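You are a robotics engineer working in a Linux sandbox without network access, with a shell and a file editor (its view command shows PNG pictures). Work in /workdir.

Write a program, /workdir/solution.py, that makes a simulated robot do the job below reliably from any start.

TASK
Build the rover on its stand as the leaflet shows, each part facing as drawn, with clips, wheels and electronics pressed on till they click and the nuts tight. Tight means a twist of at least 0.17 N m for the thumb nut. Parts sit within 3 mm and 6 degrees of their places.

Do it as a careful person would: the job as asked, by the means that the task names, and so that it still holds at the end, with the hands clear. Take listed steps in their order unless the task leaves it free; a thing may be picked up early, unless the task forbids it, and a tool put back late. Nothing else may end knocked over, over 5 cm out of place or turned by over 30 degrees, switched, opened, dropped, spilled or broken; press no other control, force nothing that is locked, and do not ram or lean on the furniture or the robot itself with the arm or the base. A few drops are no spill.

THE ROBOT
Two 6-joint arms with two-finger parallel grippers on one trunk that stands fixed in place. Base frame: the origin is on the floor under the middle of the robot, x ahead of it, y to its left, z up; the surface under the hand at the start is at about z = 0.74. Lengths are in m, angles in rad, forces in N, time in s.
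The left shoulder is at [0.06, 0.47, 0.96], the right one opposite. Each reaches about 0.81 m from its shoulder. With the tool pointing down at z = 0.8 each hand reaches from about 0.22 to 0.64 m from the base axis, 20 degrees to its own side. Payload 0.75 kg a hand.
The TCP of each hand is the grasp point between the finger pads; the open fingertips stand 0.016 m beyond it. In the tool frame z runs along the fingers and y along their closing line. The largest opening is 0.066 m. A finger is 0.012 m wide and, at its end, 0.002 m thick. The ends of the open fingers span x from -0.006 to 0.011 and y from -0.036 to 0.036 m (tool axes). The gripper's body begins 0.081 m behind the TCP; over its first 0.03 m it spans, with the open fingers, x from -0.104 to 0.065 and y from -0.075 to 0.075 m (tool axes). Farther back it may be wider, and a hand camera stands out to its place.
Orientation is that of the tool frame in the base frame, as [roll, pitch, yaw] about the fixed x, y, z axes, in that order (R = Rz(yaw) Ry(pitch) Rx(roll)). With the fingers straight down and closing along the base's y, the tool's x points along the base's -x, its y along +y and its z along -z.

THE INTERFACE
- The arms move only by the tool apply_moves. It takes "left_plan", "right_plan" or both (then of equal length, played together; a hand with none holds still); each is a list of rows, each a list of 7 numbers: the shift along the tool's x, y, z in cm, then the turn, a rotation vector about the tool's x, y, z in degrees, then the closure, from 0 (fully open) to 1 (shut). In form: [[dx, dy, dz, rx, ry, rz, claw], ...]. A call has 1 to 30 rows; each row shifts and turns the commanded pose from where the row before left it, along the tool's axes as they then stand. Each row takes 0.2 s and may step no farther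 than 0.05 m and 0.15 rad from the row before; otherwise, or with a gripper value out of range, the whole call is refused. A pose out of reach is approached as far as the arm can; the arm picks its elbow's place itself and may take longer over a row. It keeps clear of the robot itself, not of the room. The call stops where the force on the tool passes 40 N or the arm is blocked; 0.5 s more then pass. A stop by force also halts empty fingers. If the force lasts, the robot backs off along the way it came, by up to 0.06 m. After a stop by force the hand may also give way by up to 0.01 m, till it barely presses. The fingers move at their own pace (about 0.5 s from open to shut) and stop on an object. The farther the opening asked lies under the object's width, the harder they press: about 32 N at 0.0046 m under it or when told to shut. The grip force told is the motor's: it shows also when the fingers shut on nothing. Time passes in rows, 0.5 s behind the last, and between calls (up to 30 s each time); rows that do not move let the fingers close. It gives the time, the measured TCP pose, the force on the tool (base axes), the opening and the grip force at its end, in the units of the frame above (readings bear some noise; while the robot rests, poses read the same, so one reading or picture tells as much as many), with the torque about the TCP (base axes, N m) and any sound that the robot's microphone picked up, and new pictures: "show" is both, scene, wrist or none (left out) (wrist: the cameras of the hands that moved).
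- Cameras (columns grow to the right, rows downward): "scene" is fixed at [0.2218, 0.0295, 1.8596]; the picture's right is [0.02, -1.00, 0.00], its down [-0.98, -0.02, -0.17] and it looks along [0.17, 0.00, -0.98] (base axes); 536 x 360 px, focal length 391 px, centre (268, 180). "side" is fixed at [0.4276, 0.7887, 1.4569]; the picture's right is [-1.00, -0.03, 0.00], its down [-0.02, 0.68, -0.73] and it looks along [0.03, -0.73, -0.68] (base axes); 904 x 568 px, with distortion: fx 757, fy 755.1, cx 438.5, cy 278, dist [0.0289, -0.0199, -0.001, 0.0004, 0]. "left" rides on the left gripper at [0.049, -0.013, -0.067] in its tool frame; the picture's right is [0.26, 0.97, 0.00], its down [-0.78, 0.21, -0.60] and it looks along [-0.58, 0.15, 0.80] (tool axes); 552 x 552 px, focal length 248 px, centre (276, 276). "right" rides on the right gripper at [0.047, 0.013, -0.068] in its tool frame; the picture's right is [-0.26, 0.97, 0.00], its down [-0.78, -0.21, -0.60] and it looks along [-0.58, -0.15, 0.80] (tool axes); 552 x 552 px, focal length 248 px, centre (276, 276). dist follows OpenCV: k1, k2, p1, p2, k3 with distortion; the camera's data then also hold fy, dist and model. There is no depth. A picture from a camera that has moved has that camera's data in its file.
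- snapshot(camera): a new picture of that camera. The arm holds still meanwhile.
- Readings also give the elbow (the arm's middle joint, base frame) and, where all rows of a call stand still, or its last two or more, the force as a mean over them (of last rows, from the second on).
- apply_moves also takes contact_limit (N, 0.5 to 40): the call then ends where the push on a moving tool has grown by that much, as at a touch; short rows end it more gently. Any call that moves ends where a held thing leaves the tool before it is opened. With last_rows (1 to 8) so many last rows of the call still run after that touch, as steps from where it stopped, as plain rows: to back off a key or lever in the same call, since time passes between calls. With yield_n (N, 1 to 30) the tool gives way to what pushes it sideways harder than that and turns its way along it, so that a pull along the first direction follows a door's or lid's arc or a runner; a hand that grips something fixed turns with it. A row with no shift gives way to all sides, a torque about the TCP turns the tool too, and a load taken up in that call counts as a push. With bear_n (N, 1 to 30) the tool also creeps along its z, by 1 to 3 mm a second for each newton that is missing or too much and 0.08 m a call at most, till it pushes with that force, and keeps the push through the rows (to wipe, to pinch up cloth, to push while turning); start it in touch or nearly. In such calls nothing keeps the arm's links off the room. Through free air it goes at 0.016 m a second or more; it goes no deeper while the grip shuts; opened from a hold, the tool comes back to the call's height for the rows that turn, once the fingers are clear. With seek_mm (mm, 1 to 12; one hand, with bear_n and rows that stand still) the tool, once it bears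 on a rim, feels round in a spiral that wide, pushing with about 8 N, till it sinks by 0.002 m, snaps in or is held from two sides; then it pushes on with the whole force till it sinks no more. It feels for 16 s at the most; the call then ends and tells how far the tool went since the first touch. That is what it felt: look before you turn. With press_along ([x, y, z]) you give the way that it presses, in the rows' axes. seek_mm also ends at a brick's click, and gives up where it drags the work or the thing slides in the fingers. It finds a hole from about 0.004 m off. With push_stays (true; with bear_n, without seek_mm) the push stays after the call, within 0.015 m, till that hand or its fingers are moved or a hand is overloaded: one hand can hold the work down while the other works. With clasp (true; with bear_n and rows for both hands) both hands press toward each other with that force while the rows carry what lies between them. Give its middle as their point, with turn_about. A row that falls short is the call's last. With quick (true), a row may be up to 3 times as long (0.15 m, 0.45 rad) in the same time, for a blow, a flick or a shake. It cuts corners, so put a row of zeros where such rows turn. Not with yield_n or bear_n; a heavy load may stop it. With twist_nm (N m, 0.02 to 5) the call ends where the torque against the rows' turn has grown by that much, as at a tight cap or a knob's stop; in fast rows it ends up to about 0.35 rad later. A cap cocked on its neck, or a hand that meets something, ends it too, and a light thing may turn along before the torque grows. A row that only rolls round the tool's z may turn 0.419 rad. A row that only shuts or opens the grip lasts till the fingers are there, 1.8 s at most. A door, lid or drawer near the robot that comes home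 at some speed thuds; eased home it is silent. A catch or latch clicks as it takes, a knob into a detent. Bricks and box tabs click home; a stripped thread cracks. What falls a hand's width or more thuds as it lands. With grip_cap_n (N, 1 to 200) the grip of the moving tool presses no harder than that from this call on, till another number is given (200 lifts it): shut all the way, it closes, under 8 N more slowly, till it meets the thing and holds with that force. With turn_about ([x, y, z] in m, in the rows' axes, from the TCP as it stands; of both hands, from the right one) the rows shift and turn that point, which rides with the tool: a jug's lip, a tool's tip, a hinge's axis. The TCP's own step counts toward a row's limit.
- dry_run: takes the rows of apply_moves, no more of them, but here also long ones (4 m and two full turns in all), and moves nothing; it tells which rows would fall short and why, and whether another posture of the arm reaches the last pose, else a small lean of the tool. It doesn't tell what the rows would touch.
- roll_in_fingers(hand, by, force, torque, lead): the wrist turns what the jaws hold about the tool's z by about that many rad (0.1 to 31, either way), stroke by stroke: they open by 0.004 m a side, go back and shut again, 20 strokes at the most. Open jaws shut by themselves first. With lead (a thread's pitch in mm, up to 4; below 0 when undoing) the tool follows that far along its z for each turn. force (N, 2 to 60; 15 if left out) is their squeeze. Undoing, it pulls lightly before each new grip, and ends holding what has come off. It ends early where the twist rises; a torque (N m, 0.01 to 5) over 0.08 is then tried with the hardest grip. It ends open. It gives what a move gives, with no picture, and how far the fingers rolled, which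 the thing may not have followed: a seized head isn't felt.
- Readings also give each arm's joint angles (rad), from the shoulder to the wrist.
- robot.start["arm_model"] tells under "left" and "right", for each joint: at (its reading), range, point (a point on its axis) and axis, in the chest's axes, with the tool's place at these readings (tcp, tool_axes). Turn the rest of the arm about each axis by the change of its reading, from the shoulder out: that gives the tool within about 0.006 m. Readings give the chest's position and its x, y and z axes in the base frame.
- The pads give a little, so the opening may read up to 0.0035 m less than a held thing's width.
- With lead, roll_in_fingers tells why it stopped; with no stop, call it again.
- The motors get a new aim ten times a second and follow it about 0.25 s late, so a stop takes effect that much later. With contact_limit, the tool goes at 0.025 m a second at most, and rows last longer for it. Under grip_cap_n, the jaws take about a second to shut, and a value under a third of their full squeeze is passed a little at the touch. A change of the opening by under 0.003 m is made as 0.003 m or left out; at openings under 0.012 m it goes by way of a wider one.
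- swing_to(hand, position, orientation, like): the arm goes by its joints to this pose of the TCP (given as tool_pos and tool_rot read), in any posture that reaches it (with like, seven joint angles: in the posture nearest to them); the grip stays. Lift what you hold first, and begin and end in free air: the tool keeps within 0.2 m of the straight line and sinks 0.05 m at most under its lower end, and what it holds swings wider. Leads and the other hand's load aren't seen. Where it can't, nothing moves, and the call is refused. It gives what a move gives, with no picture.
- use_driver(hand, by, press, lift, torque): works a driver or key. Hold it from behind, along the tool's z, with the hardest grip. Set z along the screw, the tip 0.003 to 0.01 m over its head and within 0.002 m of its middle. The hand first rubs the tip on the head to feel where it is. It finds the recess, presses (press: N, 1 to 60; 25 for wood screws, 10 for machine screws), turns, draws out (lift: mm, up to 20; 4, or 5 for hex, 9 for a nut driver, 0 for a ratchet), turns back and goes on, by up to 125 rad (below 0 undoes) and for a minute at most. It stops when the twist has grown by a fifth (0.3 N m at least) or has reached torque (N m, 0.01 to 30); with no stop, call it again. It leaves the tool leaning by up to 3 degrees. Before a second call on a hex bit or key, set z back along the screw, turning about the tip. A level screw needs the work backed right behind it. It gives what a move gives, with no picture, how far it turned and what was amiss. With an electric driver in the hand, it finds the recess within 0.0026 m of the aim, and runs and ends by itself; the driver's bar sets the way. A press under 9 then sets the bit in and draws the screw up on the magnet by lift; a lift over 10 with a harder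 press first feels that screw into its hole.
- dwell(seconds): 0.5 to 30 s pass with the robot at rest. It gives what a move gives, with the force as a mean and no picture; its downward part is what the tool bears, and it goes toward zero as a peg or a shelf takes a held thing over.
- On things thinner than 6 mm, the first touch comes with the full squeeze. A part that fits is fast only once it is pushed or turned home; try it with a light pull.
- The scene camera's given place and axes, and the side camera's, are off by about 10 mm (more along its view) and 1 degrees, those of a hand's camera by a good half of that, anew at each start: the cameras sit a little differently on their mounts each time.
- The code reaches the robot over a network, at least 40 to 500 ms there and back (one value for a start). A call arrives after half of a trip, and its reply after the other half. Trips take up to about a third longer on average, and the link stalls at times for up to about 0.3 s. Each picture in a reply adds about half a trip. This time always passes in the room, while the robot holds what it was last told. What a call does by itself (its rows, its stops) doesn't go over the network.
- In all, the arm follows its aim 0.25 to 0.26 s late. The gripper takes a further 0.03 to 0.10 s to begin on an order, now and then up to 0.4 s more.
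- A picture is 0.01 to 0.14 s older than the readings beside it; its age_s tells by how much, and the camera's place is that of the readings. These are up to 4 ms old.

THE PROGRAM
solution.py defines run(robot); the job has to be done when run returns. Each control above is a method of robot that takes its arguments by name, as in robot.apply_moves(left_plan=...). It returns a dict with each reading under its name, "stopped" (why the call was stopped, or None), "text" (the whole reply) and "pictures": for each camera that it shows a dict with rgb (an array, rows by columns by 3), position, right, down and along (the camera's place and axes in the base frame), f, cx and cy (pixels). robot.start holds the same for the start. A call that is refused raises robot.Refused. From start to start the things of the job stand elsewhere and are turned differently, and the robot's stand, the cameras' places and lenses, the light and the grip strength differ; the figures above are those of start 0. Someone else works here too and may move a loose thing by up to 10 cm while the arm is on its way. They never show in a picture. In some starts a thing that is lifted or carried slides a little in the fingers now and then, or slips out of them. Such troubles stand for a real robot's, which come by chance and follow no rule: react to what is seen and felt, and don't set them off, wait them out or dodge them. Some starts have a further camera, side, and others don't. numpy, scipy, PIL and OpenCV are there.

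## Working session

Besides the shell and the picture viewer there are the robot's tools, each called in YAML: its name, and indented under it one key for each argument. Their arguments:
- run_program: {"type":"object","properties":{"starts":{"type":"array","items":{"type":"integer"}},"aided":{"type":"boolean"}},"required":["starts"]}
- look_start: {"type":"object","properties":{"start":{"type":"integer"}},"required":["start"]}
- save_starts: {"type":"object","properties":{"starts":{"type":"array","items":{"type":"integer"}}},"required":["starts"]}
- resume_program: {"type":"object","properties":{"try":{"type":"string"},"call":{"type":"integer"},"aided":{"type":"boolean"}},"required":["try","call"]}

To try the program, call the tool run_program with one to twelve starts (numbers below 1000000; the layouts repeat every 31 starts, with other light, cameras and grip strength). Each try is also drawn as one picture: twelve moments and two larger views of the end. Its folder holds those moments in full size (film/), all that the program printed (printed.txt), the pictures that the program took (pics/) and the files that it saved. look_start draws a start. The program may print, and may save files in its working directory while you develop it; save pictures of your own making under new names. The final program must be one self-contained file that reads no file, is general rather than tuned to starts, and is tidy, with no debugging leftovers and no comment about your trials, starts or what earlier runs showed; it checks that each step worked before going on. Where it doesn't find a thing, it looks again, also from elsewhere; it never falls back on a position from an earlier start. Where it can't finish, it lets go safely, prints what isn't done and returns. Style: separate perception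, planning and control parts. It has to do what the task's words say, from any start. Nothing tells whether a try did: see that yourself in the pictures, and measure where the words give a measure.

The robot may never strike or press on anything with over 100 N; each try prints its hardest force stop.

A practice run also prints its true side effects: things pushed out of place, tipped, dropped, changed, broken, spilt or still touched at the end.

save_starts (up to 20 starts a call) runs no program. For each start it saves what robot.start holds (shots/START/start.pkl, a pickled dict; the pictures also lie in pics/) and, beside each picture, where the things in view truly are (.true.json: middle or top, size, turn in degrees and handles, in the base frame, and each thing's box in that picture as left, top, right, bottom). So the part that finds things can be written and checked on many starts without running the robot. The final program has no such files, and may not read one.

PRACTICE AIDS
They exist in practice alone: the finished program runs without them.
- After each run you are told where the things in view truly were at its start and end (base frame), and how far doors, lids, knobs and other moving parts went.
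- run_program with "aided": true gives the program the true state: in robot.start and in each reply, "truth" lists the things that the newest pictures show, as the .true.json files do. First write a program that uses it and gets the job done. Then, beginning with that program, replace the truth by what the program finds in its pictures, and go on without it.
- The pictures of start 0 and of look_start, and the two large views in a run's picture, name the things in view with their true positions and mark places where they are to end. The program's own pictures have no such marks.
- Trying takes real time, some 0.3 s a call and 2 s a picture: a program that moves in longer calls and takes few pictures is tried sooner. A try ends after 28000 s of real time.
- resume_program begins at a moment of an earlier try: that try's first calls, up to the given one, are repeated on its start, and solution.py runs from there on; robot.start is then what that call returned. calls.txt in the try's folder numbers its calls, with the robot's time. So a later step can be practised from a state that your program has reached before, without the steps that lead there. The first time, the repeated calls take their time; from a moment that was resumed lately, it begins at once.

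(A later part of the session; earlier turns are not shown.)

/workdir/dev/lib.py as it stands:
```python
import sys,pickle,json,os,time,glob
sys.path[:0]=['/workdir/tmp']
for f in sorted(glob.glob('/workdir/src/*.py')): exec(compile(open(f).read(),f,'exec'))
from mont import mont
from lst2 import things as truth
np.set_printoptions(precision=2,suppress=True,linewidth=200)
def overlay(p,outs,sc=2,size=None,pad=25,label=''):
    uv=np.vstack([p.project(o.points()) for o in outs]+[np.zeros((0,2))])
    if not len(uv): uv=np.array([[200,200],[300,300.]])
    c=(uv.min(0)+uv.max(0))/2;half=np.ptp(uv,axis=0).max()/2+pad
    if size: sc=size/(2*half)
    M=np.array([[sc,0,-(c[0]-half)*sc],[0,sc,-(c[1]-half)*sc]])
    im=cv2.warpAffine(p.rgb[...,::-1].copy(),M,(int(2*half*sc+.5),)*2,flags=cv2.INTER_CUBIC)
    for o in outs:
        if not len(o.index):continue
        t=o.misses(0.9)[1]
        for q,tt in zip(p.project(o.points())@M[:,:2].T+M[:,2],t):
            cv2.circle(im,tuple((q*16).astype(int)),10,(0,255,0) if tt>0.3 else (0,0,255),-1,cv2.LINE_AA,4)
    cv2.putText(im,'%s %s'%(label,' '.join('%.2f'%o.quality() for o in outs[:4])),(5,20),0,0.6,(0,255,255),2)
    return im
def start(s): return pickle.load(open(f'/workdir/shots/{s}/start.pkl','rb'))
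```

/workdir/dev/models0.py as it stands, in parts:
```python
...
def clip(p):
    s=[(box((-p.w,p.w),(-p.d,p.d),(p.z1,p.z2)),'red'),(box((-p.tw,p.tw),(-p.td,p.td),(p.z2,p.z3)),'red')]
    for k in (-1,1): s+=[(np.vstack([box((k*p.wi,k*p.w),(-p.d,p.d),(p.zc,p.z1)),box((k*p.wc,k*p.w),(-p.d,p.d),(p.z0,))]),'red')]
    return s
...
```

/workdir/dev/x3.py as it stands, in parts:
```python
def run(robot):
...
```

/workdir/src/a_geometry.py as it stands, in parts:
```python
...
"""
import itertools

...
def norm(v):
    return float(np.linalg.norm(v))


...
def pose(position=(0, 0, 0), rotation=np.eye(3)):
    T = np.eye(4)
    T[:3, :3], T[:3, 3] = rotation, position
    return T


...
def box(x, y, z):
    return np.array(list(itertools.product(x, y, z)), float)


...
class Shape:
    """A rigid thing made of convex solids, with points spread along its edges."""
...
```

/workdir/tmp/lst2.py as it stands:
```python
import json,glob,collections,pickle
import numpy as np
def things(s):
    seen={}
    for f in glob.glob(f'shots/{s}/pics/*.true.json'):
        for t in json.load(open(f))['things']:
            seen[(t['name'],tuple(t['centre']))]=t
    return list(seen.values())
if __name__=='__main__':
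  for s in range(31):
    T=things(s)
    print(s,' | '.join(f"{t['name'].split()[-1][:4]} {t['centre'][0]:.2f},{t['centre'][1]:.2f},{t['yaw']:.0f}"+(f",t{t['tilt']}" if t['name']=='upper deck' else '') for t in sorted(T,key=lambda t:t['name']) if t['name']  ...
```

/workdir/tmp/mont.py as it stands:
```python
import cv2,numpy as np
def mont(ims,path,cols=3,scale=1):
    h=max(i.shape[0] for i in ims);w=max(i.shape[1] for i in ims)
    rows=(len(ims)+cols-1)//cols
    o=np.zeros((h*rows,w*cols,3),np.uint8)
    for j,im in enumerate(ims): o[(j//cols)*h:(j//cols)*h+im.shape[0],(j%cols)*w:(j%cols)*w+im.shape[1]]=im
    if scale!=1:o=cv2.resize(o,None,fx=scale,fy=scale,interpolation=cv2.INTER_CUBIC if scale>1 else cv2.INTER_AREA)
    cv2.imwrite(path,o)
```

```bash
cd /workdir
python3 - <<'E'
exec(open('dev/lib.py').read())
import subprocess
print(subprocess.run('ls runs/007_start4; cat dev/x3.py',shell=True,capture_output=True,text=True).stdout)
# leaflet size from corners
lg=pickle.load(open('runs/008_start23/log.pkl','rb'))
E
cat > src/b_robot.py <<'E'
# ======================================================================================
# Model of the robot
# ======================================================================================

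HANDS = ("left", "right")
OPENING = 66.0
FINGERTIP = np.array([3.0, 0.0, 16.0])


def turns(axis, angles):
    """Rotations about one coordinate axis."""
    R = np.zeros(np.shape(angles) + (3, 3))
    i, j = (axis + 1) % 3, (axis + 2) % 3
    R[..., axis, axis], R[..., i, i], R[..., j, j] = 1, np.cos(angles), np.cos(angles)
    R[..., j, i], R[..., i, j] = np.sin(angles), -np.sin(angles)
    return R


class Chain:
    """Kinematics of one arm: waist, shoulder, elbow and a wrist of three joints. Works on batches."""

    AXES = (2, 1, 1, 2, 1, 2)
    LINKS = np.array([(0, 0, 0), (59.6, 0, 300), (0, 0, 300), (0, 0, 0), (0, 0, 0), (0, 0, 200)])
    LOW = np.array([-2.0, -1.7, 0.42, -2.95, 0.25, -2.97])
    HIGH = np.array([2.0, 1.17, 2.9, 2.95, 2.13, 2.97])
    MASSES = {1: (0.8, (20, 0, 200)), 2: (0.75, (0, 0, 170)), 5: (0.75, (-20, 0, 90))}

    def __init__(self, shoulder):
        self.shoulder = np.array(shoulder, float)

    def links(self, q):
        """A point on each joint's axis, the axes, the weight's torque about them (N m) and the tool's pose."""
        q = np.asarray(q, float)
        R, p = np.broadcast_to(np.eye(3), q.shape[:-1] + (3, 3)), np.broadcast_to(self.shoulder, q.shape[:-1] + (3,))
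        origins, axes, torque = np.zeros(q.shape + (3,)), np.zeros(q.shape + (3,)), np.zeros(q.shape)
        for j, axis in enumerate(self.AXES):
            origins[..., j, :], axes[..., j, :] = p, R[..., axis]
            R = R @ turns(axis, q[..., j])
            if j in self.MASSES:
                mass, centre = self.MASSES[j]
                lever = (p + R @ np.array(centre, float))[..., None, :] - origins
                torque += 0.00981 * mass * (axes[..., 1] * lever[..., 0] - axes[..., 0] * lever[..., 1])
            p = p + R @ self.LINKS[j]
        T = np.zeros(q.shape[:-1] + (4, 4))
        T[..., :3, :3], T[..., :3, 3], T[..., 3, 3] = R, p, 1
        return origins, axes, torque, T

    def tool(self, q):
        return self.links(q)[3]

    def solve(self, T):
        """Joint angles for tool poses; a pose too far away gets a stretched elbow, which allows() rejects."""
        wrist = T[..., :3, 3] - self.LINKS[5, 2] * T[..., :3, 2] - self.shoulder
        upper, fore, crank = norm(self.LINKS[1]), self.LINKS[2, 2], np.arctan2(self.LINKS[1, 0], self.LINKS[1, 2])
        bend = np.arccos(np.clip(((wrist ** 2).sum(-1) - upper ** 2 - fore ** 2) / (2 * upper * fore), -1, 1))
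        waist, elbow = np.arctan2(wrist[..., 1], wrist[..., 0]), bend + crank
        shoulder = (np.arctan2(np.hypot(wrist[..., 0], wrist[..., 1]), wrist[..., 2]) - crank
                    - np.arctan2(fore * np.sin(bend), upper + fore * np.cos(bend)))
        M = turns(1, -shoulder - elbow) @ turns(2, -waist) @ T[..., :3, :3]
        return np.stack([waist, shoulder, elbow, np.arctan2(M[..., 1, 2], M[..., 0, 2]),
                         np.arccos(np.clip(M[..., 2, 2], -1, 1)), np.arctan2(M[..., 2, 1], -M[..., 2, 0])], -1)

    def allows(self, q):
        return ((q > self.LOW) & (q < self.HIGH)).all(-1)

    def strain(self, q):
        """How awkward postures are: close to a limit, stretched or with the wrist nearly straight."""
        room = np.minimum(q - self.LOW, self.HIGH - q)
        cost = (np.clip(1 - room / [0.2, 0.15, 0.35, 0.5, 0.4, 0.2], 0, 1) ** 2).sum(-1) + 0.1 * np.abs(q[..., 3])
        return np.where(self.allows(q), cost, np.inf)


def finger_pieces(opening):
    """The tapering ends of both fingers, in the tool's frame."""
    return [(np.vstack([box((-2, 8), k * (opening / 2 + np.array([0.15, 1.75])), (16,)),
                        box((-18.6, 17.7), k * (opening / 2 + np.array([4.5, 22.2])), (-32,))]), "black")
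            for k in SIDES]


def finger_root_pieces(opening):
    levels = [((-18.6, 17.7), (4.5, 22.2), -32), ((-25, 28), (5, 25), -41), ((-28, 28), (6, 25), -55),
              ((-20, 20), (3, 25), -73)]
    return [(np.vstack([box(x, k * (opening / 2 + np.array(y)), (z,)) for x, y, z in levels]), "black") for k in SIDES]


@functools.lru_cache(maxsize=None)
def gripper_shape(hand, opening):
    """Fingers, rail, motor, wrist, the housing behind and the camera in front."""
    camera = -15 if hand == "left" else 15
    body = [box((-22, 22), (-76, 76), (-100, -73)), box((-36, 28), (-28, 28), (-215, -100)),
            np.vstack([box((-106,), (-23, 23), (-118, -90)), box((-36,), (-23, 23), (-142, -105))]),
            np.vstack([box((46, 66), (camera - 12, camera + 12), (-92, -68)), box((22,), (camera - 5, camera + 5), (-88, -78))])]
    return Shape(finger_pieces(opening) + finger_root_pieces(opening) + [(corners, "black") for corners in body], 6)
E
sed -i 's/^import itertools/import functools\nimport itertools/' src/a_geometry.py; mv src/b_robot.py src/b_zrobot.py
```

```text
calls.txt
film
film.png
log.pkl
pics
printed.txt
solution.py
def run(robot):
    log=[]
    for h,sg,poses in [('left',1,[([0.42,0.1,0.9],0),([0.55,0.05,0.92],35)]),('right',-1,[([0.35,-0.3,0.9],0)])]:
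        H=A(robot,h)
        for p,t in poses:
            R=toolR(h,p,t,0)
            r=robot.swing_to(hand=h,position=p,orientation=list(Rot.from_matrix(R).as_euler('xyz')))
            print(r['text'])
            H.p,H.R=np.array(p),R
            q0=ik(h,p,R)
            log.append((h,-1,q0,r))
            for j in range(6):
                for d in [0.05,0.045,0.04,0.03,0.02,0.0,-0.002,-0.004,-0.03,-0.02,0.0]:
                    q=q0.copy();q[j]+=d
                    r=H.goq(q,hold=0)
                    log.append((h,j,q,r))
            for i in range(3):
                log.append((h,-2,q,robot.dwell(seconds=3)))
        p=[0.3,0.35*sg,1.0];H.goq(ik(h,p,toolR(h,p,0,0)))
    pickle.dump(log,open('log.pkl','wb'))
```

```bash
cd /workdir; ls -la . src dev tmp runs | head -150
```

```text
.:
total 48
drwxr-xr-x  9 agent agent 4096 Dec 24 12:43 .
drwxr-xr-x 22 root  root  4096 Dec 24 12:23 ..
drwxr-xr-x  2 agent agent 4096 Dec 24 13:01 dev
drwxr-xr-x  2 agent agent 4096 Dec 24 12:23 pics
drwxr-xr-x 12 agent agent 4096 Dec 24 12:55 runs
drwxr-xr-x 33 agent agent 4096 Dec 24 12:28 shots
-rw-r--r--  1 agent agent 5052 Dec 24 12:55 solution.py
drwxr-xr-x  2 agent agent 4096 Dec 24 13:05 src
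drwxr-xr-x  3 agent agent 4096 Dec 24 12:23 start0
drwxr-xr-x  2 agent agent 4096 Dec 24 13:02 tmp

dev:
total 116
drwxr-xr-x 2 agent agent 4096 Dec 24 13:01 .
drwxr-xr-x 9 agent agent 4096 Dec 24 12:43 ..
-rw-r--r-- 1 agent agent  272 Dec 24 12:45 cal_left.npy
-rw-r--r-- 1 agent agent  272 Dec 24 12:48 cal_right.npy
-rw-r--r-- 1 agent agent  322 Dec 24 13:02 fingers.pkl
-rw-r--r-- 1 agent agent 1401 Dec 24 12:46 fit_battery.pkl
-rw-r--r-- 1 agent agent 1511 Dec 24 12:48 fit_beacon.pkl
-rw-r--r-- 1 agent agent 1989 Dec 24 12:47 fit_board.pkl
-rw-r--r-- 1 agent agent 4497 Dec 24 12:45 fit_chassis.pkl
-rw-r--r-- 1 agent agent 1516 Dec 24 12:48 fit_clip.pkl
-rw-r--r-- 1 agent agent 2171 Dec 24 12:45 fit_deck.pkl
-rw-r--r-- 1 agent agent 1553 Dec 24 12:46 fit_motor.pkl
-rw-r--r-- 1 agent agent  723 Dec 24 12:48 fit_nut.pkl
-rw-r--r-- 1 agent agent 2052 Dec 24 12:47 fit_sensor.pkl
-rw-r--r-- 1 agent agent 1722 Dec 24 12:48 fit_stand.pkl
-rw-r--r-- 1 agent agent 1661 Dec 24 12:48 fit_wheel.pkl
-rw-r--r-- 1 agent agent 1163 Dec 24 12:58 lib.py
-rw-r--r-- 1 agent agent 7280 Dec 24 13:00 models0.py
-rw-r--r-- 1 agent agent 5921 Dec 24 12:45 shapefit.py
-rw-r--r-- 1 agent agent 5144 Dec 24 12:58 stands.pkl
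-rw-r--r-- 1 agent agent 1031 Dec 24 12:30 x1.py
-rw-r--r-- 1 agent agent 2265 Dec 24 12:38 x2.py
-rw-r--r-- 1 agent agent  872 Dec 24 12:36 x3.py
-rw-r--r-- 1 agent agent 1352 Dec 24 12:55 x4.py
-rw-r--r-- 1 agent agent 3700 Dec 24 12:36 xlib.py

runs:
total 48
drwxr-xr-x 12 agent agent 4096 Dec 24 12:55 .
drwxr-xr-x  9 agent agent 4096 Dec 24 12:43 ..
drwxr-xr-x  3 agent agent 4096 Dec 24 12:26 002_start1
drwxr-xr-x  4 agent agent 4096 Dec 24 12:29 004_start0
drwxr-xr-x  4 agent agent 4096 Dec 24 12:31 005_start23
drwxr-xr-x  4 agent agent 4096 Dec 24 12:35 006_start23
drwxr-xr-x  4 agent agent 4096 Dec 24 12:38 007_start23
drwxr-xr-x  4 agent agent 4096 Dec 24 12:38 007_start4
drwxr-xr-x  4 agent agent 4096 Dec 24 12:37 007_start9
drwxr-xr-x  4 agent agent 4096 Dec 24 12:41 008_start23
drwxr-xr-x  4 agent agent 4096 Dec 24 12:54 009_start23
drwxr-xr-x  4 agent agent 4096 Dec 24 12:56 010_start23

src:
total 52
drwxr-xr-x 2 agent agent  4096 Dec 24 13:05 .
drwxr-xr-x 9 agent agent  4096 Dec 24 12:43 ..
-rw-r--r-- 1 agent agent  7011 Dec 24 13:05 a_geometry.py
-rw-r--r-- 1 agent agent  4739 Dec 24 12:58 b_models.py
-rw-r--r-- 1 agent agent  4858 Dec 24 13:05 b_zrobot.py
-rw-r--r-- 1 agent agent 18107 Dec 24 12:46 c_vision.py

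tmp:
total 25044
drwxr-xr-x 2 agent agent    4096 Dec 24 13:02 .
drwxr-xr-x 9 agent agent    4096 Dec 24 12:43 ..
-rw-r--r-- 1 agent agent 2037289 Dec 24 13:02 a.png
-rw-r--r-- 1 agent agent 2594792 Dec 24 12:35 a0.png
-rw-r--r-- 1 agent agent 2912711 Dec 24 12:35 a1.png
-rw-r--r-- 1 agent agent 3177703 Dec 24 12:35 a2.png
-rw-r--r-- 1 agent agent 5002828 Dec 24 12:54 b.png
-rw-r--r-- 1 agent agent     537 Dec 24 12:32 bp.py
-rw-r--r-- 1 agent agent    1014 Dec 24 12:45 f1.py
-rw-r--r-- 1 agent agent    2144 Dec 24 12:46 f2.py
-rw-r--r-- 1 agent agent    1193 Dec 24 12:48 f3.py
-rw-r--r-- 1 agent agent      99 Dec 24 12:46 flt.sh
-rw-r--r-- 1 agent agent     431 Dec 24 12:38 fr.py
-rw-r--r-- 1 agent agent    1136 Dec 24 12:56 g1.py
-rw-r--r-- 1 agent agent    1384 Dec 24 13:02 g2.py
-rw-r--r-- 1 agent agent     976 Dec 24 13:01 g3.py
-rw-r--r-- 1 agent agent     516 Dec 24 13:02 g4.py
-rw-r--r-- 1 agent agent    1271 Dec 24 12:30 k.py
-rw-r--r-- 1 agent agent     960 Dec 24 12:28 lst.py
-rw-r--r-- 1 agent agent     628 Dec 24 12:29 lst2.py
-rw-r--r-- 1 agent agent     448 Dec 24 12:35 mont.py
-rw-r--r-- 1 agent agent    1200 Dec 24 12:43 rect.py
-rw-r--r-- 1 agent agent    1505 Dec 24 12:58 s1.py
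-rw-r--r-- 1 agent agent 2831666 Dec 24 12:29 scenes0.png
-rw-r--r-- 1 agent agent 2927401 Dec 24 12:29 scenes1.png
-rw-r--r-- 1 agent agent 2782638 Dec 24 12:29 scenes2.png
-rw-r--r-- 1 agent agent 1277230 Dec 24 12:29 scenes3.png
-rw-r--r-- 1 agent agent     589 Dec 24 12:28 tri.py
-rw-r--r-- 1 agent agent     508 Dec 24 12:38 v.py
```

```bash
cd /workdir; cat src/a_geometry.py src/b_models.py
```

```text
"""Builds the rover kit on its stand.

Lengths are in mm and angles in rad; poses are 4 x 4 matrices in the robot's base frame.
Parts: geometry, models of the kit, perception, planning, control, and the job itself.
"""
import functools
import itertools

import cv2
import numpy as np
from scipy.spatial import ConvexHull
from scipy.spatial.transform import Rotation

# ======================================================================================
# Geometry
# ======================================================================================

DEG = np.pi / 180
EX, EY, EZ = np.eye(3)
TABLE_Z = 740.0


def norm(v):
    return float(np.linalg.norm(v))


def unit(v):
    v = np.asarray(v, float)
    return v / np.maximum(np.linalg.norm(v, axis=-1, keepdims=True), 1e-12)


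def rot(vector):
    """Rotation matrix of a rotation vector."""
    return cv2.Rodrigues(np.asarray(vector, float))[0]


def rotvec(matrix):
    return Rotation.from_matrix(matrix[:3, :3]).as_rotvec()


def angle_between(a, b):
    return float(np.arccos(np.clip(unit(a) @ unit(b), -1, 1)))


def turn_onto(a, b):
    """The shortest rotation that takes direction a to direction b."""
    axis = np.cross(a, b)
    if norm(axis) < 1e-9:
        axis = np.cross(a, EX if abs(unit(a)[0]) < 0.9 else EY)
    return rot(unit(axis) * angle_between(a, b))


def pose(position=(0, 0, 0), rotation=np.eye(3)):
    T = np.eye(4)
    T[:3, :3], T[:3, 3] = rotation, position
    return T


def spin(vector, about=(0, 0, 0)):
    """Rigid turn by a rotation vector about a point."""
    R = rot(vector)
    return pose(np.asarray(about, float) - R @ about, R)


def inv(T):
    return pose(-T[:3, :3].T @ T[:3, 3], T[:3, :3].T)


def apply(T, points):
    return np.asarray(points, float) @ T[:3, :3].T + T[:3, 3]


def orthonormal(R):
    u, _, v = np.linalg.svd(R)
    return u @ v


def twist(step, about):
    """Rigid motion of a 6-vector (shift, turn about a point)."""
    return pose(step[:3]) @ spin(step[3:], about)


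def gap(A, B):
    """Shift and turn, in the outer frame, that lead from pose A to pose B."""
    return np.r_[B[:3, 3] - A[:3, 3], rotvec(B[:3, :3] @ A[:3, :3].T)]


def blend(A, B, share):
    return twist(gap(A, B) * share, A[:3, 3]) @ A


def wrap(angle):
    return (angle + np.pi) % (2 * np.pi) - np.pi


def along(axis, u, v, w):
    """Points from coordinates across (u, v) and along (w) a named axis."""
    u, v, w = np.broadcast_arrays(u, v, w)
    order = {"x": (w, u, v), "y": (u, w, v), "z": (u, v, w)}[axis]
    return np.stack(order, -1).reshape(-1, 3).astype(float)


def box(x, y, z):
    return np.array(list(itertools.product(x, y, z)), float)


def lathe(profile, at=(0, 0), axis="z", sides=16):
    """Corners of a round body, from (radius, height) pairs."""
    a = np.arange(sides) * 2 * np.pi / sides
    r, h = np.array(profile, float).T[:, :, None]
    r = r * 2 / (1 + np.cos(np.pi / sides))
    return along(axis, at[0] + r * np.cos(a), at[1] + r * np.sin(a), h)


def rod(radius, span, at=(0, 0), axis="z", sides=16):
    return lathe([(radius, span[0]), (radius, span[1])], at, axis, sides)


def slab(half_x, half_y, radius, z):
    """Corners of a plate with rounded corners."""
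    a = (np.arange(4)[:, None] + np.linspace(0, 1, 5)).ravel() * np.pi / 2
    sx, sy = np.repeat([1, -1, -1, 1], 5), np.repeat([1, 1, -1, -1], 5)
    x, y = sx * (half_x - radius) + radius * np.cos(a), sy * (half_y - radius) + radius * np.sin(a)
    return along("z", x, y, np.array(z, float)[:, None])


class Solid:
    """A convex body of one material."""

    def __init__(self, corners, material):
        self.corners, self.material = corners, material
        hull = ConvexHull(corners)
        _, first = np.unique(hull.equations.round(5), axis=0, return_index=True)
        self.normals, self.offsets = hull.equations[first, :3], hull.equations[first, 3]
        self.centre = (corners.min(0) + corners.max(0)) / 2
        self.radius = np.linalg.norm(corners - self.centre, axis=1).max()
        self.edges = []
        for f, (triangle, beside) in enumerate(zip(hull.simplices, hull.neighbors)):
            for k, g in enumerate(beside):
                n1, n2 = hull.equations[f, :3], hull.equations[g, :3]
                if g > f and n1 @ n2 < 0.99999:
                    self.edges.append((triangle[k - 1], triangle[k - 2], n1, n2))


class Shape:
    """A rigid thing made of convex solids, with points spread along its edges."""

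    def __init__(self, pieces, spacing=2.0):
        self.solids = [Solid(corners, material) for corners, material in pieces]
        self.corners = np.vstack([s.corners for s in self.solids])
        self.low, self.high = self.corners.min(0), self.corners.max(0)
        self.centre = (self.low + self.high) / 2
        self.radius = np.linalg.norm(self.corners - self.centre, axis=1).max()
        self.centres = np.array([s.centre for s in self.solids])
        self.radii = np.array([s.radius for s in self.solids])
        rows, start = [], 0
        for number, solid in enumerate(self.solids):
            for i, j, n1, n2 in solid.edges:
                length = norm(solid.corners[i] - solid.corners[j])
                count = max(1, round(length / spacing))
                if length > 0.3:
                    rows += [(start + i, start + j, number, (k + 0.5) / count, length / count, *n1, *n2)
                             for k in range(count)]
            start += len(solid.corners)
        rows = np.array(rows)
        self.ends, self.owner = rows[:, :2].astype(int), rows[:, 2].astype(int)
        self.share, self.length = rows[:, 3:4], rows[:, 4]
        self.n1, self.n2 = rows[:, 5:8], rows[:, 8:11]
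        a, b = self.corners[self.ends[:, 0]], self.corners[self.ends[:, 1]]
        self.points, self.tangents = a + (b - a) * self.share, unit(b - a)
        self.sharp = (self.n1 * self.n2).sum(1) < np.cos(35 * DEG)

    def cast(self, origin, rays):
        """Distance, solid and normal of the first hit of unit rays (own frame)."""
        distance, owner = np.full(len(rays), np.inf), np.full(len(rays), -1)
        normal = np.zeros((len(rays), 3))
        to = self.centres - origin
        ahead = to @ rays.T
        near = ((to ** 2).sum(1) - self.radii ** 2)[:, None] < ahead * np.abs(ahead)
        for number in np.flatnonzero(near.any(1)):
            solid, index = self.solids[number], np.flatnonzero(near[number])
            slope = rays[index] @ solid.normals.T
            slope[np.abs(slope) < 1e-12] = 1e-12
            t = -(solid.normals @ origin + solid.offsets) / slope
            entry = np.where(slope < 0, t, -np.inf)
            face = entry.argmax(1)
            first = entry[np.arange(len(index)), face]
            hit = (first < np.where(slope > 0, t, np.inf).min(1)) & (first > 0) & (first < distance[index])
            index = index[hit]
            distance[index], owner[index], normal[index] = first[hit], number, solid.normals[face[hit]]
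        return distance, owner, normal
# ======================================================================================
# Models of the kit. The rover's frame: x across, y to the rear, z up from the chassis plate.
# ======================================================================================

SIDES = (-1, 1)
POSTS = [(43, 73.5), (-43, 73.5), (38, -71.5), (-38, -71.5)]
STAND_HEIGHT, PLATE = 40.0, 4.0


def mark(radius, z, at=(0, 0)):
    """The mouth of a hole in a level face."""
    return rod(radius, (z, z + 0.05), at, sides=12), "hole"


def stand_pieces():
    top = STAND_HEIGHT
    pieces = [(box((-27, 27), (-45.5, 74.5), (0, top)), "wood"), (box((-45, 45), (-35.5, 64.5), (0, 3.5)), "white")]
    pieces += [(lathe([(r, top), (r, top + 9.5), (r - 1.4, top + 13)], (0, y), sides=12), "metal")
               for r, y in ((2.4, 2.5), (3.9, 62.5))]
    return pieces + [mark(3.1, 3.5, (37 * k, y)) for k in SIDES for y in (-25.5, 54.5)]


def chassis_pieces():
    pieces = [(slab(52.5, 83.5, 9, (-PLATE, 0)), "blue"), mark(2.3, 0, (0, 2.5)), mark(3.95, 0, (0, 62.5)),
              (rod(8, (-21, -PLATE), (0, -68)), "other")]
    for at in POSTS:
        pieces += [(rod(2.2, (0, 45.6), at, sides=12), "blue"),
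                   (lathe([(2.47, 45.6), (2.47, 60.7), (1.5, 62.2)], at, sides=12), "metal")]
    for k in SIDES:
        walls = [((36, 38.6), (-60.1, -14.9), 8.5), ((22.3, 36), (-60.1, -57.5), 8.5), ((22.3, 36), (-17.5, -14.9), 8.5),
                 ((28.8, 49.3), (-11.9, -9.5), 7.2), ((28.8, 49.3), (61.5, 63.9), 7.2)]
        walls += [(x, y, 7.2) for x in ((26.4, 28.8), (49.3, 51.7)) for y in ((-11.9, 13.6), (31.3, 63.9))]
        pieces += [(box(k * np.array(x), y, (0, height)), "blue") for x, y, height in walls]
    return pieces


def deck_pieces():
    pieces = [(slab(52.5, 83.5, 9, (-PLATE, 0)), "white"), (box((-22, 22), (-13.5, -3.5), (18, 27.6)), "black"),
              (rod(9, (0, 8.4), (0, -37.5)), "black"), mark(4.26, 8.4, (0, -37.5)),
              (box((-10.9, 10.9), (-74.4, -64.4), (0, 9.8)), "black"),
              (box((-6.2, 6.2), (-70.7, -68.1), (9.8, 9.85)), "hole")]
    pieces += [mark(2.9, 0, at) for at in POSTS]
    for k in SIDES:
        pieces += [(box((14 * k, 22 * k), (-13.5, -3.5), (0, 18)), "black")]
        for y in (16.5, 72.5):
            pieces += [(rod(3.5, (0, 4.8), (21 * k, y), sides=12), "metal"),
                       (lathe([(1.5, 4.8), (1.5, 9.4), (0.75, 10.9)], (21 * k, y), sides=8), "metal")]
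    return pieces


def battery_pieces():
    return [(slab(35, 19, 4.3, (0, 20.4)), "green"), (box((-25, 25), (-13, 13), (20.4, 20.6)), "white")]


def motor_pieces():
    return [(box((-9.6, 9.6), (-12.8, 34.5), (-11, 11)), "yellow"), (rod(10.1, (-31.2, -12.8), axis="y"), "metal"),
            (rod(10.1, (-35, -31.2), axis="y"), "black"),
            (lathe([(2.56, 9.6), (2.56, 25), (1.6, 27)], (23.6, 0), "x", 12), "white")]


def clip_pieces():
    depth = (-7.6, 7.6)
    legs = [(np.vstack([box((9.9 * k, 13.3 * k), depth, (-15.2, 4.4)), box((11.1 * k, 13.3 * k), depth, (-17.6,))]), "red")
            for k in SIDES]
    return legs + [(box((-13.3, 13.3), depth, (4.4, 8.4)), "red"), (box((-6, 6), depth, (8.4, 18)), "red")]


def wheel_pieces():
    """The axle lies along x; the spoked side faces +x."""
    pieces = [(lathe([(30, -12.7), (32.5, -9.5), (32.5, 9.5), (30, 12.7)], axis="x", sides=32), "black"),
              (rod(24.3, (-12.8, 12.8), axis="x", sides=24), "yellow"), (rod(3, (-12.85, -12.8), axis="x"), "hole")]
    return pieces


def spacer_pieces():
    return [(rod(6, (-21, 21)), "metal"), mark(3.2, 21), mark(3.2, -21.05)]


def nut_pieces():
    return [(rod(12, (4, 13), sides=24), "brass"), (rod(7, (0, 4)), "brass"), mark(2.75, 13), mark(2.75, -0.05)]


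def board_pieces():
    pieces = [(slab(26.7, 34, 3.3, (0, 1.6)), "green"), (box((-7.1, 7.1), (19.9, 34), (1.6, 12)), "white"),
              (box((-6.9, 6.9), (-8.9, 4.9), (1.6, 2.8)), "hole")]
    for k in SIDES:
        pieces += [(box((21.5 * k, 26.6 * k), (-22, 22), (1.6, 10.1)), "black")]
        pieces += [mark(1.9, 1.6, (21 * k, y)) for y in (-28, 28)]
    return pieces


def sensor_pieces():
    blade = np.vstack([box((-6, 6), (-1.1, 1.1), (0, -6.5)), box((-5.3, 5.3), (-0.4, 0.4), (-8,))])
    pieces = [(box((-22.5, 22.5), (-0.8, 0.6), (5, 26)), "blue"), (box((-14, 14), (0.6, 1.9), (10, 21)), "black"),
              (box((-8, 8), (-2.1, 2.1), (0, 5)), "black"), (blade, "brass")]
    return pieces + [(rod(8, (-13, -0.8), (12.8 * k, 15.5), "y"), "metal") for k in SIDES]


def beacon_pieces():
    return [(rod(10.65, (0, 9)), "black"), (lathe([(10.25, 9), (10.25, 21), (8.15, 26)]), "orange"),
            (lathe([(2.6, -8), (3.7, -7), (3.7, 0)], sides=12), "black")]
```

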